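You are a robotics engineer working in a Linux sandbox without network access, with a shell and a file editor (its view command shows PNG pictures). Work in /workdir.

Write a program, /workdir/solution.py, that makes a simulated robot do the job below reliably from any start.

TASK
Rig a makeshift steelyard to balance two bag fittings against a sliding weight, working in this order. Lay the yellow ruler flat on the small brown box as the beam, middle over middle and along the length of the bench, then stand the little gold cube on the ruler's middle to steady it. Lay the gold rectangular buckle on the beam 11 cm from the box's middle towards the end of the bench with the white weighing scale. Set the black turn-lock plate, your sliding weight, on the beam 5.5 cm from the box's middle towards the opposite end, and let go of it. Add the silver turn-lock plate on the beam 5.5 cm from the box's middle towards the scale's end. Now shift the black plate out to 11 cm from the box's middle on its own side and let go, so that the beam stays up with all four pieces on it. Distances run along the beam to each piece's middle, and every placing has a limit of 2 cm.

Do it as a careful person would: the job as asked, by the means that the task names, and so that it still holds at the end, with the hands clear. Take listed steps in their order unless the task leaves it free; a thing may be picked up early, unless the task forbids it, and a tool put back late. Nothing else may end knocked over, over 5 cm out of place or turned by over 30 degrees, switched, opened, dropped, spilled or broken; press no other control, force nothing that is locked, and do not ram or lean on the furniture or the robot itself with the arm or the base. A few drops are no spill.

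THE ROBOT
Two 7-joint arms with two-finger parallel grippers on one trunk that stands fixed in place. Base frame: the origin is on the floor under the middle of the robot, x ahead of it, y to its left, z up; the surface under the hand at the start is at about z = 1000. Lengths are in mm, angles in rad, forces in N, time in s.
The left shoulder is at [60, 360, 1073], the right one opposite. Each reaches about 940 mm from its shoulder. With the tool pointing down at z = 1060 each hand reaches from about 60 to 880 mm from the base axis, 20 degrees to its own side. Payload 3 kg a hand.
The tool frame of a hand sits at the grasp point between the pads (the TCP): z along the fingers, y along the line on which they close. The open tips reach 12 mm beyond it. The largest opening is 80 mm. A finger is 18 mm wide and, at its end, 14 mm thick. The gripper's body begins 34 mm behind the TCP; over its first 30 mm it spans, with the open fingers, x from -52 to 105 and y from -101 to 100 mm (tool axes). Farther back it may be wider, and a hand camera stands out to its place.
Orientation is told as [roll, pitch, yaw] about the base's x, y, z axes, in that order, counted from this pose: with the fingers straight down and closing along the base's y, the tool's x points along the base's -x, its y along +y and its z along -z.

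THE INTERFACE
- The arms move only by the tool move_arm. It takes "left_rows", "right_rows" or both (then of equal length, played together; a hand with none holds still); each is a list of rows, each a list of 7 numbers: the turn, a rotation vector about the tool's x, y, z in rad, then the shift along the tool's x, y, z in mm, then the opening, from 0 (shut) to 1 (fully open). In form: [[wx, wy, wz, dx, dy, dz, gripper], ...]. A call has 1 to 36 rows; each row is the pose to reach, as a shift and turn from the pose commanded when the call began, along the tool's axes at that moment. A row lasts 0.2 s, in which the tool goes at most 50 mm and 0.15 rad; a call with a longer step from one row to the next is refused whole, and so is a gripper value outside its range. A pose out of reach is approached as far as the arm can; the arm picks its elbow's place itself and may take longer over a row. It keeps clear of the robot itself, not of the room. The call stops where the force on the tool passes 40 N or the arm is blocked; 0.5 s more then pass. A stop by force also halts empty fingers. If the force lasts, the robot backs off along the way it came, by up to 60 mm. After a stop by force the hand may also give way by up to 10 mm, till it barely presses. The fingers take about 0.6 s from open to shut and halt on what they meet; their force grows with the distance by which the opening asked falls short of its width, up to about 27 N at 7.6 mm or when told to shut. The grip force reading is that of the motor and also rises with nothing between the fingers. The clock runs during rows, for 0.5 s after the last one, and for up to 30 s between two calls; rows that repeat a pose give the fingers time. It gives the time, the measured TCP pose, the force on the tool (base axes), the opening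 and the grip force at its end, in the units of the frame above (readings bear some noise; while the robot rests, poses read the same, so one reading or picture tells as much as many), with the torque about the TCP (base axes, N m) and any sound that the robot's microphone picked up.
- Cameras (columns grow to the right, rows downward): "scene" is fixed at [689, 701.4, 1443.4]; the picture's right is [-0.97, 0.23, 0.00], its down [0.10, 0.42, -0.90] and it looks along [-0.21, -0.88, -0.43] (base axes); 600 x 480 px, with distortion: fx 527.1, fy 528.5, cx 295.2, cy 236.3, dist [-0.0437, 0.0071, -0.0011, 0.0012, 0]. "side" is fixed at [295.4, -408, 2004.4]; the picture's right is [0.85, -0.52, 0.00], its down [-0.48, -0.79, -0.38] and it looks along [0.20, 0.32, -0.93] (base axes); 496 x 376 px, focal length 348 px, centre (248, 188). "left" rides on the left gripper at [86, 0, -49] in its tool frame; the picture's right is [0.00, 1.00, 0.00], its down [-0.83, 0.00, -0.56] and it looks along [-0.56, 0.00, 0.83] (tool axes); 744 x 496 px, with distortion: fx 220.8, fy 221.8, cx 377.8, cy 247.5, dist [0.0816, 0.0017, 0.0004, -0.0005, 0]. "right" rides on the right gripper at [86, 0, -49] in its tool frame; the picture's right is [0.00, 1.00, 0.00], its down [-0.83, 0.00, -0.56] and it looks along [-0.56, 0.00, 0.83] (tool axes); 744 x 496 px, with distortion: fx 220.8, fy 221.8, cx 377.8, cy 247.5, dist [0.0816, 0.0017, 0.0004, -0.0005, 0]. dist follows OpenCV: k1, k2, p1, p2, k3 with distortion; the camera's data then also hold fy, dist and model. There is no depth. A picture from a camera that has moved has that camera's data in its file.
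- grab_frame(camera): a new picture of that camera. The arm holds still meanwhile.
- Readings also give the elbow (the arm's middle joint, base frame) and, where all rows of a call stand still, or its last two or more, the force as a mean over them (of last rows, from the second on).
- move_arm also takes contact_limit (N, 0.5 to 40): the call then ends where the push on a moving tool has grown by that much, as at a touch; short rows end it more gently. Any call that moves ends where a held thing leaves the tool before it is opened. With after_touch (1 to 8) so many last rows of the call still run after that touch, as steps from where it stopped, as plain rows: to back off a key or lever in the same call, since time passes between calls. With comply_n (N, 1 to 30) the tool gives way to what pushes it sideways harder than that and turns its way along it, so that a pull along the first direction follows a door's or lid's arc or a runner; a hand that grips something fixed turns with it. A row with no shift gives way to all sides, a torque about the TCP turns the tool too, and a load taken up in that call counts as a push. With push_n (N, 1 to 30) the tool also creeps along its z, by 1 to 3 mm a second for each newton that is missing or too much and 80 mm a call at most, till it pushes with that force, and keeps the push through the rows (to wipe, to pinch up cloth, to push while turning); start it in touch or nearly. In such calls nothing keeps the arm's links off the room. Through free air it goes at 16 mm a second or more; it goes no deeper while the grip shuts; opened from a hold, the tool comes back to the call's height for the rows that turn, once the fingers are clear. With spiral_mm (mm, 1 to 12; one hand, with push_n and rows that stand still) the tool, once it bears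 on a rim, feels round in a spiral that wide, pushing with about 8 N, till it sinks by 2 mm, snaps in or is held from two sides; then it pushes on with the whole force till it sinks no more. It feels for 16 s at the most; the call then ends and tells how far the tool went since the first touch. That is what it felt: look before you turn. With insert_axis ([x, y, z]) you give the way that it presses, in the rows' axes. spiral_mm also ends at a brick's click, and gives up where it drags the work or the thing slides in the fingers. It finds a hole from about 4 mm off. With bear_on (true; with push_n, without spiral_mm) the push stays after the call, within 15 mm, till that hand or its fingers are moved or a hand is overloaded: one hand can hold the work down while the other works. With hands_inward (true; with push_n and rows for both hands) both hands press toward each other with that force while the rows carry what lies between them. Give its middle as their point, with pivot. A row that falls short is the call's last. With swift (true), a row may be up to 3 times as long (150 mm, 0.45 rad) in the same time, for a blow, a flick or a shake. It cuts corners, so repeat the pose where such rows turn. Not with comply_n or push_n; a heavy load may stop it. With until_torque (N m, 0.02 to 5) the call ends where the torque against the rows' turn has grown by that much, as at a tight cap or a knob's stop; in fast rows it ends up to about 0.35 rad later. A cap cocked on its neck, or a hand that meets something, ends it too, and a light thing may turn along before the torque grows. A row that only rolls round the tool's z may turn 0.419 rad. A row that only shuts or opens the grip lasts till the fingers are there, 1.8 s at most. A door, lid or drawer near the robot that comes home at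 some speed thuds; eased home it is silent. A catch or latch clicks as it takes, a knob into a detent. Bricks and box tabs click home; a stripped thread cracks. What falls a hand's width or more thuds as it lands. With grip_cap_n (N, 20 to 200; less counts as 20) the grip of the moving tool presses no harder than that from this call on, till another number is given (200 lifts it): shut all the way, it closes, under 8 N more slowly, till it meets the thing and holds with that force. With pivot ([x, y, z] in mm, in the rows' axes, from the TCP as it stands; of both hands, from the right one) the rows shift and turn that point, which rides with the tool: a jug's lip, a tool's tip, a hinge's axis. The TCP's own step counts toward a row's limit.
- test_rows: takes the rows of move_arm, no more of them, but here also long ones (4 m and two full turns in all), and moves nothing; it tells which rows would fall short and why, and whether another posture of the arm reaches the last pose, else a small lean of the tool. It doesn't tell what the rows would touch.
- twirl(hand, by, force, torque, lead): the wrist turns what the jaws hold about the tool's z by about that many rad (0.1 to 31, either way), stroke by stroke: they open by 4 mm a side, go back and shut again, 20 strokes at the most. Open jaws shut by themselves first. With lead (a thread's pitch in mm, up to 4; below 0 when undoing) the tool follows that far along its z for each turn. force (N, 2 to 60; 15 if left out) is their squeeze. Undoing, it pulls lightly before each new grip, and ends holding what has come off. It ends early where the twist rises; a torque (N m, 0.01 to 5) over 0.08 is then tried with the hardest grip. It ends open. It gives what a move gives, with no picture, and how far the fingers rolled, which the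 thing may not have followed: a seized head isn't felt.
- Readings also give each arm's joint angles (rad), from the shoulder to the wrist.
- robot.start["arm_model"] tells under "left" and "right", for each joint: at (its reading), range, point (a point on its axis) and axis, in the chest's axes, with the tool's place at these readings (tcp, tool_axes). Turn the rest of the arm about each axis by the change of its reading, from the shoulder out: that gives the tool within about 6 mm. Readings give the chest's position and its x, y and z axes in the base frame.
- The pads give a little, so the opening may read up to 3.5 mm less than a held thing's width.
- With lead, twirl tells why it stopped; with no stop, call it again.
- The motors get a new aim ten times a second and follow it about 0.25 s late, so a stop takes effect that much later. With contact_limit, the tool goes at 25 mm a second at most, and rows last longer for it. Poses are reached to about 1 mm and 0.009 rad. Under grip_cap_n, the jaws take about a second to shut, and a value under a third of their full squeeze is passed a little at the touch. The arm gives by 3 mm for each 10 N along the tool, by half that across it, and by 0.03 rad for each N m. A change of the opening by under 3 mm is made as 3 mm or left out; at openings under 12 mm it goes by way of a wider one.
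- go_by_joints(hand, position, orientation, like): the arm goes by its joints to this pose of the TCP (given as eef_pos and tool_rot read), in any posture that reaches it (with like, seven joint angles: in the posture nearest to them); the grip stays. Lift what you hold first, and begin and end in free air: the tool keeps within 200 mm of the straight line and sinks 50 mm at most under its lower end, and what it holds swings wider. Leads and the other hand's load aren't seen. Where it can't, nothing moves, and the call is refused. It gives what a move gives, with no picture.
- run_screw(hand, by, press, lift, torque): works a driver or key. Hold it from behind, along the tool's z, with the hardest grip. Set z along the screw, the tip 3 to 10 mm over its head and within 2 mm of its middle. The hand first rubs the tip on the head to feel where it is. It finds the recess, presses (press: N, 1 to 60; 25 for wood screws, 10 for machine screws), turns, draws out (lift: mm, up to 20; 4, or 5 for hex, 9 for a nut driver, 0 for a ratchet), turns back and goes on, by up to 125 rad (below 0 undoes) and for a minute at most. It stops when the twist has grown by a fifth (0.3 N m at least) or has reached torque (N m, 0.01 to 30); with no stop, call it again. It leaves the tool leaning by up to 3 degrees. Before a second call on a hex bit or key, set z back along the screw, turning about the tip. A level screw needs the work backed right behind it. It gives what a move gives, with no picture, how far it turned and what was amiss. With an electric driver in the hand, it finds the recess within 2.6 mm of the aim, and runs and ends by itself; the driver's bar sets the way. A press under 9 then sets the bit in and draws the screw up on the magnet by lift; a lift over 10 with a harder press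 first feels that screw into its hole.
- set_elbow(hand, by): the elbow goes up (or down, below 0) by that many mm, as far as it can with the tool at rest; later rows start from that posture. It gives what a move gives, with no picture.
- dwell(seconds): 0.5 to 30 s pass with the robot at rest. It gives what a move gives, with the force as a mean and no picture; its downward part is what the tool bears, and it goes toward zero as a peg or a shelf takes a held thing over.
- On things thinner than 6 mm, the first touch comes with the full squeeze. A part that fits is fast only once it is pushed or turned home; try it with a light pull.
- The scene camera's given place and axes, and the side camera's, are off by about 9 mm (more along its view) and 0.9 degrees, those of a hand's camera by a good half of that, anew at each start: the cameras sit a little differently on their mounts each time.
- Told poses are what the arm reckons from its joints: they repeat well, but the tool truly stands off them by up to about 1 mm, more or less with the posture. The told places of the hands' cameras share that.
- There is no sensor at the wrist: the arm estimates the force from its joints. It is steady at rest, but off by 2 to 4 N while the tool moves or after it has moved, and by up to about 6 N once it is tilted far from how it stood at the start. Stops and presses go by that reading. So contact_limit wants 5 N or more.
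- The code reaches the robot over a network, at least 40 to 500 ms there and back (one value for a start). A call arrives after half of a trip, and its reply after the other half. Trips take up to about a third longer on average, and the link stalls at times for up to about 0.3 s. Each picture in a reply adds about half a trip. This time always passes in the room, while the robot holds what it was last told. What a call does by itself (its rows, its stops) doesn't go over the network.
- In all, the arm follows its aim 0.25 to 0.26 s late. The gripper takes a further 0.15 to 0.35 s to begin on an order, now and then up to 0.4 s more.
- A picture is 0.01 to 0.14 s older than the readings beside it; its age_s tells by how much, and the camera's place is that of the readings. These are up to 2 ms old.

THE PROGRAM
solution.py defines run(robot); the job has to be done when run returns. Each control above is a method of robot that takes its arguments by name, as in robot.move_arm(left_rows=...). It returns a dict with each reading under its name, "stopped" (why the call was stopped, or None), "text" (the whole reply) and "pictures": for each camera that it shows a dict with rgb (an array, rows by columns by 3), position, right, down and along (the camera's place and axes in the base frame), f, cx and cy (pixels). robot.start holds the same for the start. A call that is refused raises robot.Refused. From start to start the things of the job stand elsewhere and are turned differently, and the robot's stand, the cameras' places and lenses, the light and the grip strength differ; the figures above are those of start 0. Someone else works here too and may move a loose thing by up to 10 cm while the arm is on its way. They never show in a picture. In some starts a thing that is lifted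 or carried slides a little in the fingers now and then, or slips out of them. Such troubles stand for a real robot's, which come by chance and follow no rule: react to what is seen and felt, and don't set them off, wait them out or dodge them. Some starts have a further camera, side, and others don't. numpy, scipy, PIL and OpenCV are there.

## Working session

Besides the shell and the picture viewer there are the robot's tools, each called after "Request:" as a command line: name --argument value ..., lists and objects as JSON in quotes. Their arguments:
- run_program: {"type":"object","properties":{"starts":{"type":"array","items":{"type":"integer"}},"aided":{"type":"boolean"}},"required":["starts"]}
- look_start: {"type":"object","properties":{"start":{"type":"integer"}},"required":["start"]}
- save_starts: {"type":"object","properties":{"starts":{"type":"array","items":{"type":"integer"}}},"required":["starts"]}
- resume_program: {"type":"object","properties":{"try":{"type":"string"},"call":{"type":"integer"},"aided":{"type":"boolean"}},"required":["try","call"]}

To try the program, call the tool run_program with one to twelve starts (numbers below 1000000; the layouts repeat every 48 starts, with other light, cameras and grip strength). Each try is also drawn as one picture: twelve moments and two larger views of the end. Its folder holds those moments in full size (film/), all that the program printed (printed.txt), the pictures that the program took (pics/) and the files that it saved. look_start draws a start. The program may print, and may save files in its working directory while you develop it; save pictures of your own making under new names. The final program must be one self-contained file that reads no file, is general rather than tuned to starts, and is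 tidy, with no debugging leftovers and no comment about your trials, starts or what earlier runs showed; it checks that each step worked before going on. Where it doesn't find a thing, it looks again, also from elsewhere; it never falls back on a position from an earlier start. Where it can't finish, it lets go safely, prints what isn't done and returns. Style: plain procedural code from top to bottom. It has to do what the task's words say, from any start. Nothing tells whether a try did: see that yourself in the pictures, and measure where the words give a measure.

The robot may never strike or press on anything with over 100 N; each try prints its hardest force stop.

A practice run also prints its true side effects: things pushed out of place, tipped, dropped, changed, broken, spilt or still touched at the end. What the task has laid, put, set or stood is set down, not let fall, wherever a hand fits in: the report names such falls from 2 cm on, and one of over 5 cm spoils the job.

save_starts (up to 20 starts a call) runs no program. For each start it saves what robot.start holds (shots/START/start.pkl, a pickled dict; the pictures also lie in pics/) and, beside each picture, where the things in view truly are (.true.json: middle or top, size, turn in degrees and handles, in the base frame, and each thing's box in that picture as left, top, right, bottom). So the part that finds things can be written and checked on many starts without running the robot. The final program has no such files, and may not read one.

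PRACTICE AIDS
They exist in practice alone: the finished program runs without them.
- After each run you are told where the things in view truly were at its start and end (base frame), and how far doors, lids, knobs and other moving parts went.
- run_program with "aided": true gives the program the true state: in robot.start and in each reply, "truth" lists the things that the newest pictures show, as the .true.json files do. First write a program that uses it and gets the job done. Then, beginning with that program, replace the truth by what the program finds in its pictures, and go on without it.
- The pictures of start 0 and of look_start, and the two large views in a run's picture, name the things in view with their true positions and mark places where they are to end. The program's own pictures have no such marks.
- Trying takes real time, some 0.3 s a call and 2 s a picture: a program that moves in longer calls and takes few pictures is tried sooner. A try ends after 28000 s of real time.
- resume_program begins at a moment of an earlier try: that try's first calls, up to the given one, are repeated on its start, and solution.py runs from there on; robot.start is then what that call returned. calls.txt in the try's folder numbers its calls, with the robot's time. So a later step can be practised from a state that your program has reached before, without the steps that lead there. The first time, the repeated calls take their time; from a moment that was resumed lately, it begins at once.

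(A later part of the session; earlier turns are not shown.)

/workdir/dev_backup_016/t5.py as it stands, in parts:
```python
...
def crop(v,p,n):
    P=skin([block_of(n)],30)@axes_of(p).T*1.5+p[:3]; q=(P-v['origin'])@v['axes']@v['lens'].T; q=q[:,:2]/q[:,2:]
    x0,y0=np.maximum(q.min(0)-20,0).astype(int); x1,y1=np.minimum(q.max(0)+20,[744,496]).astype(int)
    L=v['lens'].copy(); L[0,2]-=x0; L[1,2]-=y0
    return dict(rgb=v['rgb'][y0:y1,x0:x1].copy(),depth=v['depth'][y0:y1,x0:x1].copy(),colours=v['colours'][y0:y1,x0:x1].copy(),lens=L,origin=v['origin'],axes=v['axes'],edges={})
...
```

```bash
cd /workdir; sed -n 841,1300p solution.py
```

```text
    aim, parking = state["aim"][hand], mirrored(hand, PARKING)
    follow(hand, [within_reach(hand, np.r_[aim[:2], parking[2], aim[3:]])], 30)
    with contextlib.suppress(robot.Refused):
        state["reply"] = robot.go_by_joints(hand=hand, position=parking[:3].tolist(), orientation=[0, 0, 0],
                                            like=list(PLAIN_POSTURE))
        reset_aim(hand)


def park(hand):
    """Take an empty hand out of the way, and reset an arm whose shoulder has wound up on its trips."""
    state["opening"][hand], parking = FULL_OPENING, mirrored(hand, PARKING)
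    if np.abs(state["aim"][hand] - parking).max() > 5:
        if not travel(hand, parking) or abs(reading(hand, "joint angles")[0]) > 0.4:
            unwind(hand)


def bring(hand, pose, opening=FULL_OPENING):
    """Take an empty hand to a pose, with the other one out of the way. Tells whether it came there."""
    park(HANDS[hand == "left"])
    state["opening"][hand], state["hand"] = opening, hand
    if travel(hand, pose):
        return True
    unwind(hand)
    return travel(hand, pose)


# ---------------------------------------------------------------- looking

def look(hand):
    """A view from a hand's camera. Open fingers also tell how that camera sits on its mount."""
    picture = robot.grab_frame(camera=hand)["pictures"][hand]
    origin, axes, opening = reading(hand, "eef_pos"), measured_axes(hand), float(reading(hand, "width"))
    mounts = state["mounts"][hand]
    if not mounts or opening > FULL_OPENING - 1 and len(mounts) < 4:
        mounts.append(calibrate(picture, origin, axes))
    _, offset, turn = best_first(mounts)[0]
    view = view_of(picture, origin + axes @ offset, axes @ turn)
    own_blocks = np.array(finger_blocks(opening) + [HAND_BLOCKS[0]]) + [[-1.5, -1.5, -1.5], [1.5, 1.5, -1]]
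    view = with_solids(view, [(origin, axes, own_blocks)])
    if hand not in state["cast"]:
        state["cast"][hand] = cast_of(view)
    return dict(view, colours=colours_of(view) - state["cast"][hand])


def look_at(point, yaw, height):
    """A view of a point with the tool at this yaw and height over it, by a hand that gets there; or None."""
    for hand in sorted(HANDS, key=lambda hand: hand != state["hand"]):
        wanted = np.r_[point[:3] - 25 * heading(yaw) + [0, 0, height], yaw, 0]
        wanted[2] = max(wanted[2], safe_height(wanted) + 20)
        pose = within_wrist_range(hand, within_reach(hand, wanted))
        if pose is None or OUTWARD[hand] * pose[1] < -220:
            continue
        if np.linalg.norm(pose[:3] - wanted[:3]) < 40 or OUTWARD[hand] * pose[1] >= 0:
            bring(hand, pose)
            return look(hand)
    return None


def locate(view, name, near, radius, fallen=False):
    """Note a thing's place if a view shows it near a point. Gives its fit, or 0."""
    found = sightings(view, name, near, radius, fallen) if view else []
    if not found:
        return 0
    fit, place = found[0]
    if name in places and not place[4]:
        place[3] = nearest_angle(place[3], places[name][3], QUARTER if name == "cube" else np.pi)
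    places[name] = place
    return fit


def middle_of(view):
    """The point of the bench at the middle of a view."""
    return view["origin"] + view["axes"][:, 2] * (BENCH_TOP - view["origin"][2]) / view["axes"][2, 2]


def find(name, near):
    """Look for a thing from one side after another, first around a point and then all over the bench."""
    front = state["along"] - QUARTER
    around = [(near[:2], turn, 200) for turn in (0, 1.3, -1.3, 2.4, -2.4)]
    all_over = [((x, y), 0, 230) for y in (-450, -150, 150, 400) for x in (500, 750)]
    for point, turn, height in around + all_over:
        point = np.r_[point, BENCH_TOP]
        if locate(look_at(point, front + turn, height), name, point, 280, True):
            rough = places[name]
            side = nearest_angle(rough[3] + QUARTER, front, np.pi) if name == "ruler" else front + turn
            if locate(look_at(rough, side, 150 if name == "ruler" else 120), name, rough, 130, True):
                return
    raise Stuck(f"the {name} was not found")


def survey():
    """Map the bench, and find the box, the ruler and the four pieces."""
    views = []
    for hand, lookout in itertools.product(HANDS, LOOKOUTS):
        bring(hand, mirrored(hand, lookout))
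        views.append(look(hand))
    map_bench(views)
    for name in SIZE:
        found = best_first((fit - np.linalg.norm(place[:3] - view["origin"]) / 1500, place)
                           for view in views for fit, place in sightings(view, name, middle_of(view), 330))
        if found:
            places[name] = found[0][1]
        else:
            find(name, places.get("box", middle_of(views[-1])))
        if name == "box":
            map_ends(views)
    tell_plates_apart(views)


def check_place(hand, name, slack):
    """Look at a thing from where the hand is, and note its place. Tells "there", "moved" or "hidden"."""
    view, before = look(hand), places[name]
    old_fit, seen = fit_in_place(view, name)
    fit = locate(view, name, before, 130)
    if not fit:
        return "moved" if seen > 0.55 and old_fit < 0.2 else "hidden"
    moved = places[name] - before
    lengthwise = moved[:3] @ heading(before[3])
    if name == "ruler" and (abs(lengthwise) < 20 or fit < old_fit + 0.05):
        # Seen along its length, the ruler's ends tell less than they did from the side.
        moved[:3] -= lengthwise * heading(before[3])
    places[name] = before + moved
    return "there" if np.linalg.norm(moved[:3]) < slack and abs(np.sin(moved[3])) < 0.2 else "moved"


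def has_gone(hand, name):
    """Whether a thing is no longer between a hand's open fingers."""
    if name == "ruler":
        return check_place(hand, name, 8) == "moved"
    fit, seen = fit_in_place(look(hand), name)
    return fit < 0.15 and seen > 0.5


def is_cube_tipped():
    """Whether the cube's top has no letter. It is looked at from two sides, as it may glare."""
    strongest = 0
    for turn in (-0.6, 0.6):
        view = look_at(places["cube"], state["along"] - QUARTER + turn, 120)
        if locate(view, "cube", places["cube"], 30):
            strongest = max(strongest, marking(view, "cube"))
    return 0 < strongest < LEAST_MARKING


def inspect_beam():
    """Look at the box from the front, and note where it is and what lies on it."""
    view = look_at(shifted(places["box"], [0, 0, SIZE["box"][2]]), state["along"] - QUARTER, 85)
    expected = ["box"] + [name for name in SIZE if is_raised(places[name])]
    for name in [name for name in expected if not locate(view, name, places[name], 60)]:
        find(name, places[name])


# ---------------------------------------------------------------- carrying

def is_held(grip):
    width = reading(grip["hand"], "width")
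    return not has_slipped() and (abs(width - grip["width"]) < 3 if grip["width"] else width > 3)


def close_on(grip):
    """Shut the fingers on a thing, and note what the hand then holds. Tells whether it holds it."""
    set_fingers(grip["hand"], max(0, (grip["width"] or 0) - 5))
    if is_held(grip):
        pose = np.r_[grip["offset"] * heading(grip["turn"]) + [0, 0, grip["height"]], grip["turn"], grip["lean"]]
        state["held"] = dict(grip, skin=(skin([block_of(grip["name"])]) - pose[:3]) @ tool_axes(pose))
    return is_held(grip)


def pick_up(grip, just_seen):
    """Bring a hand to a thing and take hold of it. Tells whether the fingers closed on it.

    The thing is looked at from above and again between the fingers. If a search has just confirmed
    its place, a poor view does not end the attempt, and the fingers' width decides.
    """
    name, hand = grip["name"], grip["hand"]
    if not bring(hand, way_out(grip, pose_for(grip, places[name]))[-1], grip["opening"]):
        return False
    place = places[name]
    if check_place(hand, name, 15) == "there":
        place = places[name]
    elif not just_seen:
        return False
    if grip_cost(grip, place, obstacles(places, name), 2) == np.inf:
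        return False
    pose, *back = way_out(grip, pose_for(grip, place))
    # For a flat thing the finger tips feel for the surface, but they must not press on the beam.
    feels = not grip["lift"] and (name == "ruler" or not is_raised(place))
    way = back[::-1] + [shifted(pose, [0, 0, 3 if feels else 0.5])]
    down = follow(hand, way[:1], 10) and feel_along(hand, way, 5)
    if down and feels:
        feel_along(hand, [shifted(pose, [0, 0, -5])], 1)
        down = state["aim"][hand][2] < pose[2] + 2.5
    if down and (just_seen or not has_gone(hand, name)):
        places[name] = place
        if close_on(dict(grip, height=grip["height"] + max(0.5, state["aim"][hand][2] - pose[2]))):
            return True
    set_fingers(hand, grip["opening"])
    follow(hand, back, 12)
    return False


def hand_over(taker):
    """Hold the ruler upright well over the bench, and take it from its other side with the other hand."""
    giver = state["held"]
    middle = np.array([min(state["front"][0] + 200, 620), 0, BENCH_TOP + 250])
    level, upright = {}, {}
    for grip, distance in ((giver, giver["height"]), (taker, TIP - 6)):
        hand = grip["hand"]
        point = middle + [0, OUTWARD[hand] * distance, -grip["offset"]]
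        upright[hand] = np.r_[point, OUTWARD[hand] * QUARTER, QUARTER + grip["lean"]]
        level[hand] = np.r_[point + [0, OUTWARD[hand] * 110, 0], OUTWARD[hand] * QUARTER, grip["lean"]]
    one, other = giver["hand"], taker["hand"]
    state["opening"][other] = taker["opening"]
    if (travel(one, level[one], giver) and follow(one, [upright[one]], 20) and is_held(giver)
            and travel(other, level[other]) and follow(other, [backed_off(upright[other], 50)], 20)
            and feel_along(other, [upright[other]], 5) and close_on(taker)):
        one, other = other, one
    if not has_slipped():
        set_fingers(other, FULL_OPENING)
        if state["aim"][other][4] > 1:
            follow(other, [backed_off(upright[other], 50), level[other]], 20)
        park(other)
        follow(one, [level[one]], 20)


def set_down(goal):
    """Carry the thing in the hand to a place and let go of it there. Tells whether that worked."""
    held = state["held"]
    name, hand = held["name"], held["hand"]
    if not is_held(held) or pose_for(held, goal) is None:
        return False
    pose, *back = way_up(held, pose_for(held, goal))
    via = None
    if is_raised(goal) and is_raised(places[name]):
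        back = back[:1]
    elif is_raised(goal):
        across = heading(state["along"] + QUARTER)
        via = pose[:3] + across * (100 if (state["aim"][hand] - pose)[:3] @ across > -40 else -100)
    if not travel(hand, back[-1], held, via) or not is_held(held):
        return False
    feel_along(hand, back[::-1] + [shifted(pose, [0, 0, 1.2])], 3)
    places[name] = shifted(goal, state["aim"][hand][:3] - pose[:3])
    if not is_held(held):
        return False
    on_box = name == "ruler" and is_raised(goal)
    if state["aim"][hand][2] > pose[2] + 8 or on_box and check_place(hand, "box", 12) == "moved":
        follow(hand, back, 12)
        return False
    set_fingers(hand, held["opening"])
    state["held"], places[name] = None, goal
    follow(hand, way_out(held, pose)[1:], 10)
    return True


def note_miss(grip):
    """Make a grip that did not work cost more from now on."""
    state["misses"].append((grip["name"], grip["hand"], grip["turn"]))


def may_need_turning(name):
    """Whether a thing has fallen, so that another face may be up, and is still worth turning over."""
    return name in state["fallen"] and state["turnovers"] < 12


def carry(grip, goal, just_seen):
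    """Move a thing to a place; where that fails, put it back or find where it fell. Tells whether it was taken."""
    name, hand = grip["name"], grip["hand"]
    if not pick_up(grip, just_seen):
        print(f"The {name} was not picked up; looking for it again.")
        return False
    origin, taker = places[name], None
    face_down = name == "ruler" and may_need_turning(name) and 0 < marking(look(hand), name) < LEAST_MARKING
    state["turnovers"] += face_down
    # Only a square grip near the ruler's middle is firm enough to turn it over; else it goes on the box first.
    if face_down and not origin[4] and abs(grip["offset"]) <= 40:
        taker, goal = plan_hand_over(grip) or (None, goal)
    up = way_up(grip, state["aim"][hand])[1:]
    follow(hand, up[:1] if is_raised(goal) and is_raised(origin) else up, 12)
    if taker and is_held(grip):
        hand_over(taker)
    held = state["held"]
    if set_down(goal):
        if is_raised(goal) and (not face_down or held["hand"] != hand):
            state["fallen"].discard(name)
        elif goal[4]:
            find(name, goal)
            state["turnovers"] += 1
            places[name] = turned(places[name], (-1) ** state["turnovers"])    # a zigzag brings every face up
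    elif set_down(origin * [1, 1, 1, 1, 0, 0]):
        print(f"The {name} could not be placed and was put back.")
        note_miss(held)
        unwind(held["hand"])
    elif is_held(held):
        raise Stuck(f"the {name} could not be set down")
    else:
        print(f"The {name} fell from the fingers; looking for it.")
        near = state["aim"][held["hand"]]
        state["held"], places[name] = None, np.r_[near[:2], BENCH_TOP, origin[3], 0, 0]
        state["fallen"].add(name)
        set_fingers(held["hand"], held["opening"])
        follow(held["hand"], way_out(held, near)[1:], 12)
        find(name, near)
    return True


def let_go():
    """Lower what is still held until it rests on something, and open the fingers."""
    held = state["held"]
    if held:
        hand, pose = held["hand"], state["aim"][held["hand"]]
        feel_along(hand, [np.r_[pose[:2], BENCH_TOP + held["height"], pose[3:]]], 3)
        set_fingers(hand, held["opening"])
        follow(hand, way_out(held, state["aim"][hand])[1:], 10)


# ---------------------------------------------------------------- the job

def is_in_place(name, distance):
    """Whether a step is done. Once it has counted as done, it takes a larger miss to open it again."""
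    miss = places[name] - goal_places(name, distance, places)[0][0]
    skew = nearest_angle(miss[3], 0, np.pi) if name == "ruler" else 0
    slack = 1.5 if (name, distance) in state["done"] else 1
    return (np.linalg.norm(miss[:2]) < 10 * slack and abs(skew) < 0.08 * slack and abs(miss[2]) < 5
            and not miss[4:].any() and name not in state["fallen"])


def open_steps():
    """The steps still to do. The black plate's first place only counts till the silver plate is on."""
    if not is_in_place(*STEPS[0]):
        return list(STEPS)
    steps = STEPS[:3] + STEPS[4:] if is_in_place(*STEPS[4]) else STEPS
    return [step for step in steps if not is_in_place(*step)]


def next_carry(name, distance):
    """The carry that serves a step. Before the ruler is laid, pieces that it would shut in are moved."""
    if name == "ruler":
        shuts_in = False
        for piece, piece_distance in STEPS[4:0:-1]:
            grip, goal, is_stop = plan_carry(piece, piece_distance, False)
            if is_stop and grip:
                return grip, goal
            shuts_in = shuts_in or (not grip and is_raised(places[name]))
        return carry_or_detour(name, grips_of(name), goal_places(name, distance, places), places, shuts_in)[:2]
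    if name == "cube" and may_need_turning(name) and is_cube_tipped():
        grip, goal, _ = plan_roll()
        if grip:
            return grip, goal
    return plan_carry(name, distance, True)[:2]


def rig_steelyard():
    """Carry one thing after another, each time for the first step that the last look showed as not done."""
    survey()
    just_seen, shut_in = None, set()
    for _ in range(50):
        steps = open_steps()
        state["done"] = set(STEPS) - set(steps)
        if not steps:
            return
        grip, goal = next_carry(*steps[0])
        name = grip["name"] if grip else steps[0][0]
        before = places[name]
        if grip and carry(grip, goal, name == just_seen):
            just_seen = None
            inspect_beam()
        elif grip or name != just_seen:
            find(name, places[name])
            just_seen = name if np.linalg.norm(places[name][:3] - before[:3]) < 8 else None
            if grip and just_seen:
                note_miss(grip)
        elif name in PIECES and name not in shut_in:
            # The steelyard has to come down and be rigged anew, as after a fall of the ruler.
            shut_in.add(name)
            state["fallen"].add("ruler")
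        else:
            raise Stuck(f"neither hand can get at the {name}")
    raise Stuck("too many carries went wrong")


def run(the_robot):
    global robot
    robot = the_robot
    places.clear()
    state.update(reply=robot.start, aim={}, axes={}, opening=dict.fromkeys(HANDS, FULL_OPENING), hand="left",
                 mounts={hand: [] for hand in HANDS}, cast={}, along=QUARTER, ends=[],
                 held=None, done=set(), fallen=set(), misses=[], turnovers=0)
    for hand in HANDS:
        reset_aim(hand)
    try:
        rig_steelyard()
        print("Done: the beam is up with all four pieces in their places.")
    except (Stuck, robot.Refused) as reason:
        let_go()
        steps = open_steps() if len(places) == len(SIZE) else STEPS
        undone = ", ".join(f"{name} at {distance} mm" for name, distance in steps)
        print(f"Not finished, as {reason}. Not done: {undone}.")
    for hand in HANDS:
        park(hand)
```

Request:
run_program --starts '[70001,70114,70227,70340,70453,70566,70679,70792,70905,71018,71131,71244]' --aided false

```text
start 70001: the program ran to its end; ended at 322 s after 136 calls; force stops 0; side effects: none; picture: runs/048_start70001/film.png
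truly, at the start (base frame, mm): ruler middle [632.0, -209.0, 1001.0], turned -90.0 degrees; small brown box middle [720.0, 0.0, 1035.0], turned -90.0 degrees; letter die middle [751.0, -169.0, 1011.0], turned 7.0 degrees; buckle middle [563.0, 242.0, 1002.0], turned 53.0 degrees; turn-lock plate middle [640.0, 250.0, 1008.0], turned -90.0 degrees; turn-lock plate middle [560.0, 10.0, 1008.0], turned -90.0 degrees; counting scale tare key middle [603.0, 538.0, 1050.0], slid to -0.0 (shut 0.0, open 2.0); sample key middle [603.0, 566.0, 1050.0], slid to -0.0 (shut 0.0, open 2.0); eyelet box middle [785.0, 650.0, 1170.0], turned -87.0 degrees; zip stop box middle [785.0, 650.0, 1126.0], turned -93.0 degrees; counting scale pan middle [758.0, 670.0, 1099.0], slid to 0.5 (shut -2.0, open 12.0); counting scale middle [730.0, 670.0, 1040.0], turned -90.0 degrees
truly, at the end (base frame, mm): ruler middle [719.0, 2.0, 1071.0], turned -90.0 degrees; small brown box middle [720.0, 0.0, 1035.0], turned -90.0 degrees; letter die middle [720.0, 0.0, 1084.0], turned 90.0 degrees; buckle middle [719.0, 109.0, 1075.0], turned 90.0 degrees; turn-lock plate middle [722.0, -111.0, 1081.0], turned 91.0 degrees; turn-lock plate middle [720.0, 56.0, 1081.0], turned -89.0 degrees; parcel tape roll middle [670.0, -750.0, 1072.0], turned 91.0 degrees; parcel tape roll middle [670.0, -750.0, 1024.0], turned 37.0 degrees
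truly, parts that move: counting scale tare key slides from 0 (shut) to 2 (open) mm: -0 at the start, -0 to -0 on the way, -0 at the end; sample key slides from 0 (shut) to 2 (open) mm: -0 at the start, -0 to -0 on the way, -0 at the end; counting scale pan slides from -2 (shut) to 12 (open) mm: 0.5 at the start, 0.5 to 0.5 on the way, 0.5 at the end
The black plate fell from the fingers; looking for it.
Done: the beam is up with all four pieces in their places.

start 70114: the program ran to its end; ended at 343 s after 143 calls; force stops 0; side effects: none; picture: runs/048_start70114/film.png
truly, at the start (base frame, mm): ruler middle [587.0, -362.0, 1001.0], turned -90.0 degrees; small brown box middle [720.0, -50.0, 1035.0], turned -90.0 degrees; letter die middle [683.0, -220.0, 1011.0], turned -54.0 degrees; buckle middle [763.0, 222.0, 1002.0], turned -42.0 degrees; turn-lock plate middle [640.0, 200.0, 1008.0], turned -90.0 degrees; turn-lock plate middle [560.0, -40.0, 1008.0], turned -90.0 degrees; counting scale tare key middle [603.0, 488.0, 1050.0], slid to -0.0 (shut 0.0, open 2.0); sample key middle [603.0, 516.0, 1050.0], slid to -0.0 (shut 0.0, open 2.0); eyelet box middle [785.0, 600.0, 1170.0], turned -87.0 degrees; zip stop box middle [785.0, 600.0, 1126.0], turned -93.0 degrees; counting scale pan middle [758.0, 620.0, 1099.0], slid to 0.5 (shut -2.0, open 12.0)
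truly, at the end (base frame, mm): ruler middle [720.0, -49.0, 1071.0], turned -90.0 degrees; small brown box middle [720.0, -50.0, 1035.0], turned -90.0 degrees; letter die middle [721.0, -50.0, 1084.0], turned 0.0 degrees; buckle middle [720.0, 63.0, 1075.0], turned -90.0 degrees; turn-lock plate middle [722.0, -161.0, 1081.0], turned -89.0 degrees; turn-lock plate middle [717.0, 7.0, 1081.0], turned -89.0 degrees
truly, parts that move: counting scale tare key slides from 0 (shut) to 2 (open) mm: -0 at the start, -0 to -0 on the way, -0 at the end; sample key slides from 0 (shut) to 2 (open) mm: -0 at the start, -0 to -0 on the way, -0 at the end; counting scale pan slides from -2 (shut) to 12 (open) mm: 0.5 at the start, 0.5 to 0.5 on the way, 0.5 at the end
The black plate fell from the fingers; looking for it.
Done: the beam is up with all four pieces in their places.

start 70227: the program ran to its end; ended at 381 s after 148 calls; force stops 0; side effects: none; picture: runs/048_start70227/film.png
truly, at the start (base frame, mm): ruler middle [662.0, -225.0, 1001.0], turned -90.0 degrees; small brown box middle [720.0, 0.0, 1035.0], turned -90.0 degrees; letter die middle [840.0, -27.0, 1011.0], turned -81.0 degrees; buckle middle [813.0, 56.0, 1002.0], turned -55.0 degrees; turn-lock plate middle [640.0, 250.0, 1008.0], turned -90.0 degrees; turn-lock plate middle [560.0, 10.0, 1008.0], turned -90.0 degrees
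truly, at the end (base frame, mm): ruler middle [720.0, 2.0, 1071.0], turned -90.0 degrees; small brown box middle [720.0, 0.0, 1035.0], turned -90.0 degrees; letter die middle [720.0, 0.0, 1084.0], turned -90.0 degrees; buckle middle [719.0, 112.0, 1075.0], turned -90.0 degrees; turn-lock plate middle [721.0, -111.0, 1081.0], turned -90.0 degrees; turn-lock plate middle [719.0, 56.0, 1081.0], turned -90.0 degrees; counting scale tare key middle [603.0, 538.0, 1050.0], slid to -0.0 (shut 0.0, open 2.0); parcel tape roll middle [670.0, -750.0, 1072.0], turned 91.0 degrees; counting scale pan middle [758.0, 670.0, 1099.0], slid to 0.5 (shut -2.0, open 12.0); zip stop box middle [785.0, 650.0, 1126.0], turned -93.0 degrees; parcel tape roll middle [670.0, -750.0, 1024.0], turned 37.0 degrees
truly, parts that move: counting scale tare key slides from 0 (shut) to 2 (open) mm: -0 at the start, -0 to -0 on the way, -0 at the end; sample key slides from 0 (shut) to 2 (open) mm: -0 at the start, -0 to -0 on the way, -0 at the end; counting scale pan slides from -2 (shut) to 12 (open) mm: 0.5 at the start, 0.5 to 0.5 on the way, 0.5 at the end
The buckle was not picked up; looking for it again.
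Done: the beam is up with all four pieces in their places.

start 70340: the program ran to its end; ended at 352 s after 145 calls; force stops 0; side effects: none; picture: runs/048_start70340/film.png
truly, at the start (base frame, mm): ruler middle [583.0, -241.0, 1001.0], turned -90.0 degrees; small brown box middle [720.0, 0.0, 1035.0], turned -90.0 degrees; letter die middle [808.0, -298.0, 1011.0], turned -100.0 degrees; buckle middle [554.0, 173.0, 1002.0], turned 164.0 degrees; turn-lock plate middle [640.0, 250.0, 1008.0], turned -90.0 degrees; turn-lock plate middle [560.0, 10.0, 1008.0], turned -90.0 degrees; counting scale tare key middle [603.0, 538.0, 1050.0], slid to -0.0 (shut 0.0, open 2.0); sample key middle [603.0, 566.0, 1050.0], slid to -0.0 (shut 0.0, open 2.0); eyelet box middle [785.0, 650.0, 1170.0], turned -87.0 degrees
truly, at the end (base frame, mm): ruler middle [719.0, 2.0, 1071.0], turned -90.0 degrees; small brown box middle [720.0, 0.0, 1035.0], turned -90.0 degrees; letter die middle [719.0, -1.0, 1084.0], turned -90.0 degrees; buckle middle [721.0, 110.0, 1075.0], turned 89.0 degrees; turn-lock plate middle [721.0, -112.0, 1081.0], turned -90.0 degrees; turn-lock plate middle [721.0, 54.0, 1081.0], turned -89.0 degrees; parcel tape roll middle [670.0, -750.0, 1072.0], turned 91.0 degrees; parcel tape roll middle [670.0, -750.0, 1024.0], turned 37.0 degrees
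truly, parts that move: counting scale tare key slides from 0 (shut) to 2 (open) mm: -0 at the start, -0 to -0 on the way, -0 at the end; sample key slides from 0 (shut) to 2 (open) mm: -0 at the start, -0 to -0 on the way, -0 at the end; counting scale pan slides from -2 (shut) to 12 (open) mm: 0.5 at the start, 0.5 to 0.5 on the way, 0.5 at the end
The ruler fell from the fingers; looking for it.
The ruler fell from the fingers; looking for it.
Done: the beam is up with all four pieces in their places.

start 70453: the program ran to its end; ended at 321 s after 135 calls; force stops 0; side effects: none; picture: runs/048_start70453/film.png
truly, at the start (base frame, mm): ruler middle [630.0, -450.0, 1001.0], turned -90.0 degrees; small brown box middle [670.0, 0.0, 1035.0], turned -90.0 degrees; letter die middle [599.0, -208.0, 1011.0], turned -49.0 degrees; buckle middle [755.0, 134.0, 1002.0], turned 147.0 degrees; turn-lock plate middle [590.0, 250.0, 1008.0], turned -90.0 degrees; turn-lock plate middle [510.0, 10.0, 1008.0], turned -90.0 degrees; counting scale tare key middle [553.0, 538.0, 1050.0], slid to -0.0 (shut 0.0, open 2.0); sample key middle [553.0, 566.0, 1050.0], slid to -0.0 (shut 0.0, open 2.0)
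truly, at the end (base frame, mm): ruler middle [670.0, 1.0, 1071.0], turned 90.0 degrees; small brown box middle [670.0, 0.0, 1035.0], turned -90.0 degrees; letter die middle [671.0, 0.0, 1084.0], turned 0.0 degrees; buckle middle [670.0, 110.0, 1075.0], turned -90.0 degrees; turn-lock plate middle [670.0, -111.0, 1081.0], turned -90.0 degrees; turn-lock plate middle [671.0, 56.0, 1081.0], turned -90.0 degrees; parcel tape roll middle [620.0, -750.0, 1072.0], turned 91.0 degrees; counting scale middle [680.0, 670.0, 1040.0], turned -90.0 degrees; parcel tape roll middle [620.0, -750.0, 1024.0], turned 37.0 degrees
truly, parts that move: counting scale tare key slides from 0 (shut) to 2 (open) mm: -0 at the start, -0 to -0 on the way, -0 at the end; sample key slides from 0 (shut) to 2 (open) mm: -0 at the start, -0 to -0 on the way, -0 at the end; counting scale pan slides from -2 (shut) to 12 (open) mm: 0.5 at the start, 0.5 to 0.5 on the way, 0.5 at the end
Done: the beam is up with all four pieces in their places.

start 70566: the program ran to its end; ended at 309 s after 137 calls; force stops 0; side effects: none; picture: runs/048_start70566/film.png
truly, at the start (base frame, mm): ruler middle [508.0, -364.0, 1001.0], turned -90.0 degrees; small brown box middle [670.0, 0.0, 1035.0], turned -90.0 degrees; letter die middle [728.0, -313.0, 1011.0], turned -41.0 degrees; buckle middle [513.0, 162.0, 1002.0], turned 63.0 degrees; turn-lock plate middle [590.0, 250.0, 1008.0], turned -90.0 degrees; turn-lock plate middle [510.0, 10.0, 1008.0], turned -90.0 degrees; counting scale tare key middle [553.0, 538.0, 1050.0], slid to -0.0 (shut 0.0, open 2.0); sample key middle [553.0, 566.0, 1050.0], slid to -0.0 (shut 0.0, open 2.0)
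truly, at the end (base frame, mm): ruler middle [670.0, -2.0, 1071.0], turned 90.0 degrees; small brown box middle [670.0, 0.0, 1035.0], turned -90.0 degrees; letter die middle [672.0, 0.0, 1084.0], turned 0.0 degrees; buckle middle [670.0, 111.0, 1075.0], turned 90.0 degrees; turn-lock plate middle [669.0, -110.0, 1081.0], turned -90.0 degrees; turn-lock plate middle [670.0, 56.0, 1081.0], turned -90.0 degrees; eyelet box middle [735.0, 650.0, 1170.0], turned -87.0 degrees; parcel tape roll middle [620.0, -750.0, 1072.0], turned 91.0 degrees; counting scale pan middle [708.0, 670.0, 1099.0], slid to 0.5 (shut -2.0, open 12.0); zip stop box middle [735.0, 650.0, 1126.0], turned -93.0 degrees; counting scale middle [680.0, 670.0, 1040.0], turned -90.0 degrees; parcel tape roll middle [620.0, -750.0, 1024.0], turned 37.0 degrees
truly, parts that move: counting scale tare key slides from 0 (shut) to 2 (open) mm: -0 at the start, -0 to -0 on the way, -0 at the end; sample key slides from 0 (shut) to 2 (open) mm: -0 at the start, -0 to -0 on the way, -0 at the end; counting scale pan slides from -2 (shut) to 12 (open) mm: 0.5 at the start, 0.5 to 0.5 on the way, 0.5 at the end
The ruler fell from the fingers; looking for it.
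Done: the beam is up with all four pieces in their places.

start 70679: the program ran to its end; ended at 326 s after 121 calls; force stops 0; side effects: none; picture: runs/048_start70679/film.png
truly, at the start (base frame, mm): ruler middle [479.0, -239.0, 1001.0], turned -90.0 degrees; small brown box middle [670.0, 0.0, 1035.0], turned -90.0 degrees; letter die middle [645.0, -339.0, 1011.0], turned 54.0 degrees; buckle middle [594.0, 84.0, 1002.0], turned 66.0 degrees; turn-lock plate middle [590.0, 250.0, 1008.0], turned -90.0 degrees; turn-lock plate middle [510.0, 10.0, 1008.0], turned -90.0 degrees; counting scale tare key middle [553.0, 538.0, 1050.0], slid to -0.0 (shut 0.0, open 2.0); eyelet box middle [735.0, 650.0, 1170.0], turned -87.0 degrees; zip stop box middle [735.0, 650.0, 1126.0], turned -93.0 degrees
truly, at the end (base frame, mm): ruler middle [672.0, 2.0, 1071.0], turned -90.0 degrees; small brown box middle [670.0, 0.0, 1035.0], turned -90.0 degrees; letter die middle [674.0, -1.0, 1084.0], turned 90.0 degrees; buckle middle [671.0, 109.0, 1075.0], turned 90.0 degrees; turn-lock plate middle [676.0, -112.0, 1081.0], turned -89.0 degrees; turn-lock plate middle [672.0, 56.0, 1081.0], turned -89.0 degrees; parcel tape roll middle [620.0, -750.0, 1072.0], turned 91.0 degrees; parcel tape roll middle [620.0, -750.0, 1024.0], turned 37.0 degrees
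truly, parts that move: counting scale tare key slides from 0 (shut) to 2 (open) mm: -0 at the start, -0 to -0 on the way, -0 at the end; counting scale pan slides from -2 (shut) to 12 (open) mm: 0.5 at the start, 0.5 to 0.5 on the way, 0.5 at the end; sample key slides from 0 (shut) to 2 (open) mm: -0 at the start, -0 to -0 on the way, -0 at the end
The ruler was not picked up; looking for it again.
Done: the beam is up with all four pieces in their places.

start 70792: the program ran to its end; ended at 297 s after 119 calls; force stops 0; side effects: none; picture: runs/048_start70792/film.png
truly, at the start (base frame, mm): ruler middle [441.0, -510.0, 1001.0], turned -90.0 degrees; small brown box middle [570.0, -100.0, 1035.0], turned -90.0 degrees; letter die middle [466.0, -143.0, 1011.0], turned 83.0 degrees; buckle middle [503.0, 220.0, 1002.0], turned -19.0 degrees; turn-lock plate middle [490.0, 150.0, 1008.0], turned -90.0 degrees; turn-lock plate middle [410.0, -90.0, 1008.0], turned -90.0 degrees; counting scale tare key middle [453.0, 438.0, 1050.0], slid to -0.0 (shut 0.0, open 2.0); sample key middle [453.0, 466.0, 1050.0], slid to -0.0 (shut 0.0, open 2.0)
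truly, at the end (base frame, mm): ruler middle [569.0, -104.0, 1071.0], turned 91.0 degrees; small brown box middle [570.0, -100.0, 1035.0], turned -90.0 degrees; letter die middle [569.0, -101.0, 1084.0], turned 90.0 degrees; buckle middle [566.0, 11.0, 1075.0], turned -90.0 degrees; turn-lock plate middle [570.0, -211.0, 1081.0], turned -89.0 degrees; turn-lock plate middle [569.0, -46.0, 1081.0], turned -89.0 degrees; eyelet box middle [635.0, 550.0, 1170.0], turned -87.0 degrees; counting scale pan middle [608.0, 570.0, 1099.0], slid to 0.5 (shut -2.0, open 12.0); zip stop box middle [635.0, 550.0, 1126.0], turned -93.0 degrees; counting scale middle [580.0, 570.0, 1040.0], turned -90.0 degrees; parcel tape roll middle [520.0, -850.0, 1072.0], turned 91.0 degrees; parcel tape roll middle [520.0, -850.0, 1024.0], turned 37.0 degrees
truly, parts that move: counting scale tare key slides from 0 (shut) to 2 (open) mm: -0 at the start, -0 to -0 on the way, -0 at the end; sample key slides from 0 (shut) to 2 (open) mm: -0 at the start, -0 to -0 on the way, -0 at the end; counting scale pan slides from -2 (shut) to 12 (open) mm: 0.5 at the start, 0.5 to 0.5 on the way, 0.5 at the end
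The cube was not picked up; looking for it again.
Done: the beam is up with all four pieces in their places.

start 70905: the program ran to its end; ended at 423 s after 153 calls; force stops 0; side effects: none; picture: runs/048_start70905/film.png
truly, at the start (base frame, mm): ruler middle [606.0, -528.0, 1001.0], turned -90.0 degrees; small brown box middle [670.0, -50.0, 1035.0], turned -90.0 degrees; letter die middle [605.0, -182.0, 1011.0], turned 72.0 degrees; buckle middle [716.0, 146.0, 1002.0], turned 136.0 degrees; turn-lock plate middle [590.0, 200.0, 1008.0], turned -90.0 degrees; turn-lock plate middle [510.0, -40.0, 1008.0], turned -90.0 degrees; counting scale tare key middle [553.0, 488.0, 1050.0], slid to -0.0 (shut 0.0, open 2.0); sample key middle [553.0, 516.0, 1050.0], slid to -0.0 (shut 0.0, open 2.0); order sheet middle [970.0, -320.0, 1000.0], its own corners [[892.0, -484.0, 1000.0], [1099.0, -448.0, 1000.0], [1048.0, -156.0, 1000.0], [841.0, -192.0, 1000.0]], 100% lying open; eyelet box middle [735.0, 600.0, 1170.0], turned -87.0 degrees
truly, at the end (base frame, mm): ruler middle [671.0, -51.0, 1071.0], turned 90.0 degrees; small brown box middle [670.0, -50.0, 1035.0], turned -90.0 degrees; letter die middle [673.0, -52.0, 1084.0], turned 90.0 degrees; buckle middle [670.0, 62.0, 1075.0], turned 90.0 degrees; turn-lock plate middle [672.0, -160.0, 1081.0], turned -90.0 degrees; turn-lock plate middle [672.0, 3.0, 1081.0], turned -90.0 degrees; sample key middle [553.0, 516.0, 1050.0], slid to -0.0 (shut 0.0, open 2.0); counting scale tare key middle [553.0, 488.0, 1050.0], slid to -0.0 (shut 0.0, open 2.0); eyelet box middle [735.0, 600.0, 1170.0], turned -87.0 degrees; counting scale pan middle [708.0, 620.0, 1099.0], slid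 to 0.5 (shut -2.0, open 12.0); zip stop box middle [735.0, 600.0, 1126.0], turned -93.0 degrees; counting scale middle [680.0, 620.0, 1040.0], turned -90.0 degrees; parcel tape roll middle [620.0, -800.0, 1072.0], turned 91.0 degrees
truly, parts that move: counting scale tare key slides from 0 (shut) to 2 (open) mm: -0 at the start, -0 to -0 on the way, -0 at the end; sample key slides from 0 (shut) to 2 (open) mm: -0 at the start, -0 to -0 on the way, -0 at the end; counting scale pan slides from -2 (shut) to 12 (open) mm: 0.5 at the start, 0.5 to 0.5 on the way, 0.5 at the end
The buckle was not picked up; looking for it again.
The ruler fell from the fingers; looking for it.
Done: the beam is up with all four pieces in their places.

start 71018: the program ran to its end; ended at 413 s after 183 calls; force stops 0; side effects: none; picture: runs/048_start71018/film.png
truly, at the start (base frame, mm): ruler middle [510.0, -340.0, 1001.0], turned -90.0 degrees; small brown box middle [670.0, 50.0, 1035.0], turned -90.0 degrees; letter die middle [495.0, -95.0, 1011.0], turned -91.0 degrees; buckle middle [658.0, 211.0, 1002.0], turned 11.0 degrees; turn-lock plate middle [590.0, 300.0, 1008.0], turned -90.0 degrees; turn-lock plate middle [510.0, 60.0, 1008.0], turned -90.0 degrees; counting scale tare key middle [553.0, 588.0, 1050.0], slid to -0.0 (shut 0.0, open 2.0); sample key middle [553.0, 616.0, 1050.0], slid to -0.0 (shut 0.0, open 2.0)
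truly, at the end (base frame, mm): ruler middle [670.0, 51.0, 1071.0], turned -90.0 degrees; small brown box middle [670.0, 50.0, 1035.0], turned -90.0 degrees; letter die middle [670.0, 49.0, 1084.0], turned -90.0 degrees; buckle middle [666.0, 161.0, 1075.0], turned -89.0 degrees; turn-lock plate middle [673.0, -59.0, 1081.0], turned -89.0 degrees; turn-lock plate middle [670.0, 107.0, 1081.0], turned -89.0 degrees; parcel tape roll middle [620.0, -700.0, 1072.0], turned 91.0 degrees; parcel tape roll middle [620.0, -700.0, 1024.0], turned 37.0 degrees; counting scale middle [680.0, 720.0, 1040.0], turned -90.0 degrees; small tape roll middle [550.0, -871.0, 1081.0], turned -90.0 degrees
truly, parts that move: counting scale tare key slides from 0 (shut) to 2 (open) mm: -0 at the start, -0 to -0 on the way, -0 at the end; sample key slides from 0 (shut) to 2 (open) mm: -0 at the start, -0 to -0 on the way, -0 at the end; counting scale pan slides from -2 (shut) to 12 (open) mm: 0.5 at the start, 0.5 to 0.5 on the way, 0.5 at the end
The ruler fell from the fingers; looking for it.
The buckle fell from the fingers; looking for it.
The black plate fell from the fingers; looking for it.
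Done: the beam is up with all four pieces in their places.

start 71131: the program ran to its end; ended at 272 s after 112 calls; force stops 0; side effects: none; picture: runs/048_start71131/film.png
truly, at the start (base frame, mm): ruler middle [584.0, -296.0, 1001.0], turned -90.0 degrees; small brown box middle [670.0, 0.0, 1035.0], turned -90.0 degrees; letter die middle [495.0, -77.0, 1011.0], turned -10.0 degrees; buckle middle [774.0, 74.0, 1002.0], turned 175.0 degrees; turn-lock plate middle [590.0, 250.0, 1008.0], turned -90.0 degrees; turn-lock plate middle [510.0, 10.0, 1008.0], turned -90.0 degrees; counting scale tare key middle [553.0, 538.0, 1050.0], slid to -0.0 (shut 0.0, open 2.0); sample key middle [553.0, 566.0, 1050.0], slid to -0.0 (shut 0.0, open 2.0); eyelet box middle [735.0, 650.0, 1170.0], turned -87.0 degrees; zip stop box middle [735.0, 650.0, 1126.0], turned -93.0 degrees; counting scale pan middle [708.0, 670.0, 1099.0], slid to 0.5 (shut -2.0, open 12.0); counting scale middle [680.0, 670.0, 1040.0], turned -90.0 degrees
truly, at the end (base frame, mm): ruler middle [671.0, 1.0, 1071.0], turned -90.0 degrees; small brown box middle [670.0, 0.0, 1035.0], turned -90.0 degrees; letter die middle [671.0, -1.0, 1084.0], turned 0.0 degrees; buckle middle [670.0, 112.0, 1075.0], turned -89.0 degrees; turn-lock plate middle [675.0, -111.0, 1081.0], turned -90.0 degrees; turn-lock plate middle [673.0, 55.0, 1081.0], turned -90.0 degrees; parcel tape roll middle [620.0, -750.0, 1072.0], turned 91.0 degrees; parcel tape roll middle [620.0, -750.0, 1024.0], turned 37.0 degrees
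truly, parts that move: counting scale tare key slides from 0 (shut) to 2 (open) mm: -0 at the start, -0 to -0 on the way, -0 at the end; sample key slides from 0 (shut) to 2 (open) mm: -0 at the start, -0 to -0 on the way, -0 at the end; counting scale pan slides from -2 (shut) to 12 (open) mm: 0.5 at the start, 0.5 to 0.5 on the way, 0.5 at the end
Done: the beam is up with all four pieces in their places.

start 71244: the program ran to its end; ended at 314 s after 133 calls; force stops 0; side effects: none; picture: runs/048_start71244/film.png
truly, at the start (base frame, mm): ruler middle [626.0, -269.0, 1001.0], turned -90.0 degrees; small brown box middle [670.0, 0.0, 1035.0], turned -90.0 degrees; letter die middle [801.0, -26.0, 1011.0], turned 104.0 degrees; buckle middle [472.0, 206.0, 1002.0], turned -35.0 degrees; turn-lock plate middle [590.0, 250.0, 1008.0], turned -90.0 degrees; turn-lock plate middle [510.0, 10.0, 1008.0], turned -90.0 degrees; counting scale tare key middle [553.0, 538.0, 1050.0], slid to -0.0 (shut 0.0, open 2.0); sample key middle [553.0, 566.0, 1050.0], slid to -0.0 (shut 0.0, open 2.0)
truly, at the end (base frame, mm): ruler middle [670.0, -1.0, 1071.0], turned -90.0 degrees; small brown box middle [670.0, 0.0, 1035.0], turned -90.0 degrees; letter die middle [669.0, 0.0, 1084.0], turned 1.0 degrees; buckle middle [670.0, 110.0, 1075.0], turned -90.0 degrees; turn-lock plate middle [670.0, -111.0, 1081.0], turned -91.0 degrees; turn-lock plate middle [671.0, 55.0, 1081.0], turned -90.0 degrees; eyelet box middle [735.0, 650.0, 1170.0], turned -87.0 degrees; parcel tape roll middle [620.0, -750.0, 1072.0], turned 91.0 degrees; counting scale pan middle [708.0, 670.0, 1099.0], slid to 0.5 (shut -2.0, open 12.0); zip stop box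 middle [735.0, 650.0, 1126.0], turned -93.0 degrees; counting scale middle [680.0, 670.0, 1040.0], turned -90.0 degrees; parcel tape roll middle [620.0, -750.0, 1024.0], turned 37.0 degrees
truly, parts that move: counting scale tare key slides from 0 (shut) to 2 (open) mm: -0 at the start, -0 to -0 on the way, -0 at the end; sample key slides from 0 (shut) to 2 (open) mm: -0 at the start, -0 to -0 on the way, -0 at the end; counting scale pan slides from -2 (shut) to 12 (open) mm: 0.5 at the start, 0.5 to 0.5 on the way, 0.5 at the end
The black plate fell from the fingers; looking for it.
Done: the beam is up with all four pieces in their places.
```

```bash
cd /workdir; cmp solution.py dev/clean.py && echo same; cp solution.py dev/final_048.py; ls runs | grep '^048'; ls runs/048_start71018 runs/048_start71018/film; python -c "
from PIL import Image
import glob
for f in sorted(glob.glob('runs/048_start71018/film/*'))+['runs/048_start71018/film.png']: print(f, Image.open(f).size)"
```

```text
same
048_start70001
048_start70114
048_start70227
048_start70340
048_start70453
048_start70566
048_start70679
048_start70792
048_start70905
048_start71018
048_start71131
048_start71244
runs/048_start71018:
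calls.txt
film
film.png
pics
printed.txt
solution.py

runs/048_start71018/film:
00_0s.png
01_23s.png
02_71s.png
03_93s.png
04_117s.png
05_139s.png
06_167s.png
07_201s.png
08_240s.png
09_305s.png
10_362s.png
11_413s.png
runs/048_start71018/film/00_0s.png (640, 400)
runs/048_start71018/film/01_23s.png (640, 400)
runs/048_start71018/film/02_71s.png (640, 400)
runs/048_start71018/film/03_93s.png (640, 400)
runs/048_start71018/film/04_117s.png (640, 400)
runs/048_start71018/film/05_139s.png (640, 400)
runs/048_start71018/film/06_167s.png (640, 400)
runs/048_start71018/film/07_201s.png (640, 400)
runs/048_start71018/film/08_240s.png (640, 400)
runs/048_start71018/film/09_305s.png (640, 400)
runs/048_start71018/film/10_362s.png (640, 400)
runs/048_start71018/film/11_413s.png (640, 400)
runs/048_start71018/film.png (1280, 1000)
```

View /workdir/runs/048_start71018/film.png

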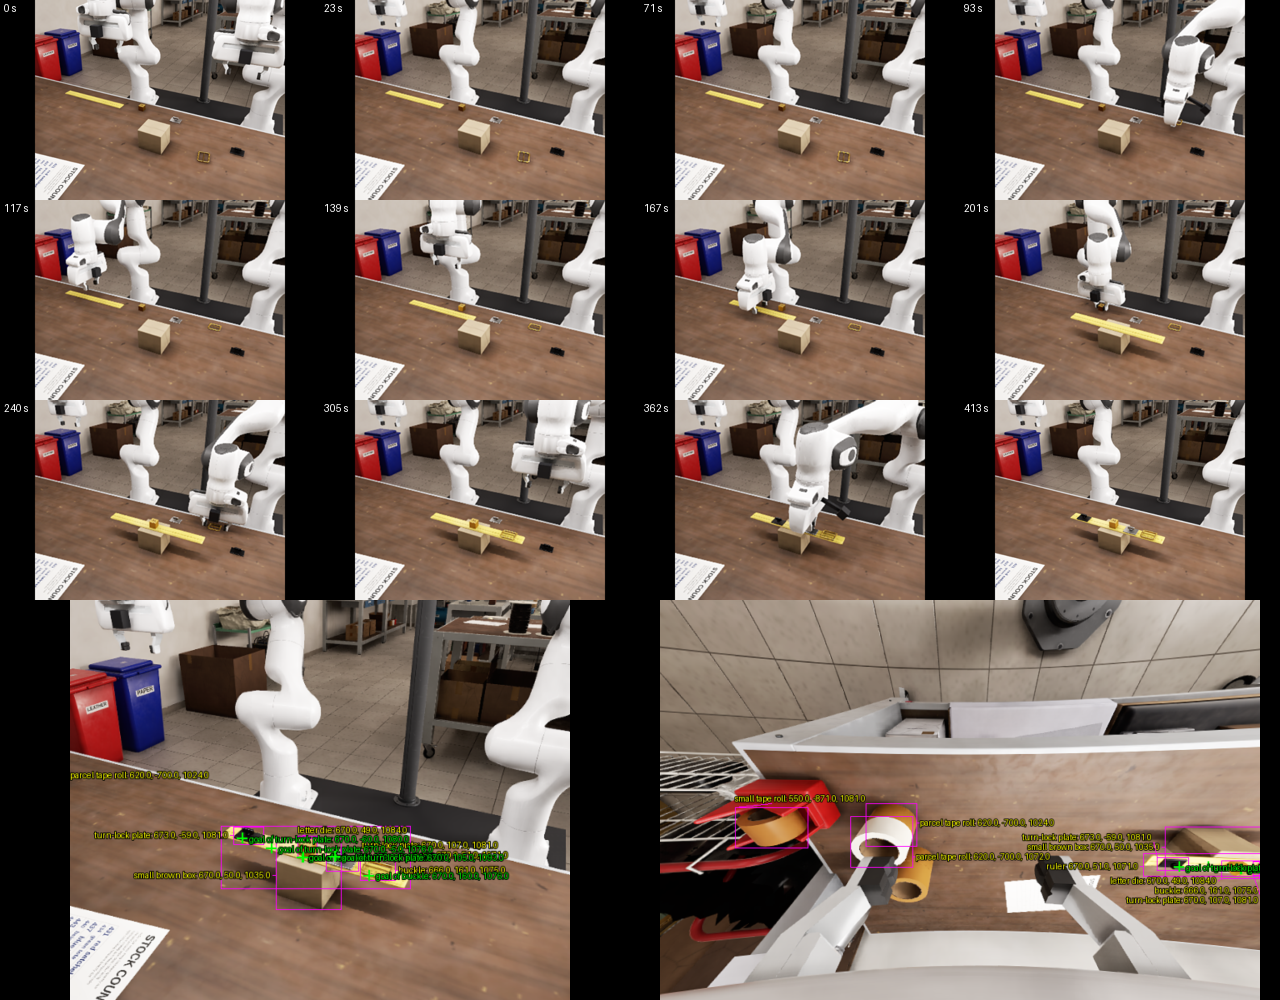

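```bash
cd /workdir; python - <<'E'
from PIL import Image, ImageDraw
import glob
ds=sorted(glob.glob('runs/048_start*'))
W=Image.new('RGB',(4*480,3*360))
for i,d in enumerate(ds):
    f=sorted(glob.glob(d+'/film/*'))[-1]
    im=Image.open(f).convert('RGB').crop((160,130,480,370)).resize((480,360),Image.LANCZOS)
    ImageDraw.Draw(im).text((4,4),d[-5:],fill='white')
    W.paste(im,(480*(i%4),360*(i//4)))
W.save('v/end048.png')
E
for d in runs/048_*; do echo "$d fell=$(grep -c fell $d/printed.txt) missed=$(grep -c 'not picked' $d/printed.txt)"; done
```

```text
runs/048_start70001 fell=1 missed=0
runs/048_start70114 fell=1 missed=0
runs/048_start70227 fell=0 missed=1
runs/048_start70340 fell=2 missed=0
runs/048_start70453 fell=0 missed=0
runs/048_start70566 fell=1 missed=0
runs/048_start70679 fell=0 missed=1
runs/048_start70792 fell=0 missed=1
runs/048_start70905 fell=1 missed=1
runs/048_start71018 fell=3 missed=0
runs/048_start71131 fell=0 missed=0
runs/048_start71244 fell=1 missed=0
```

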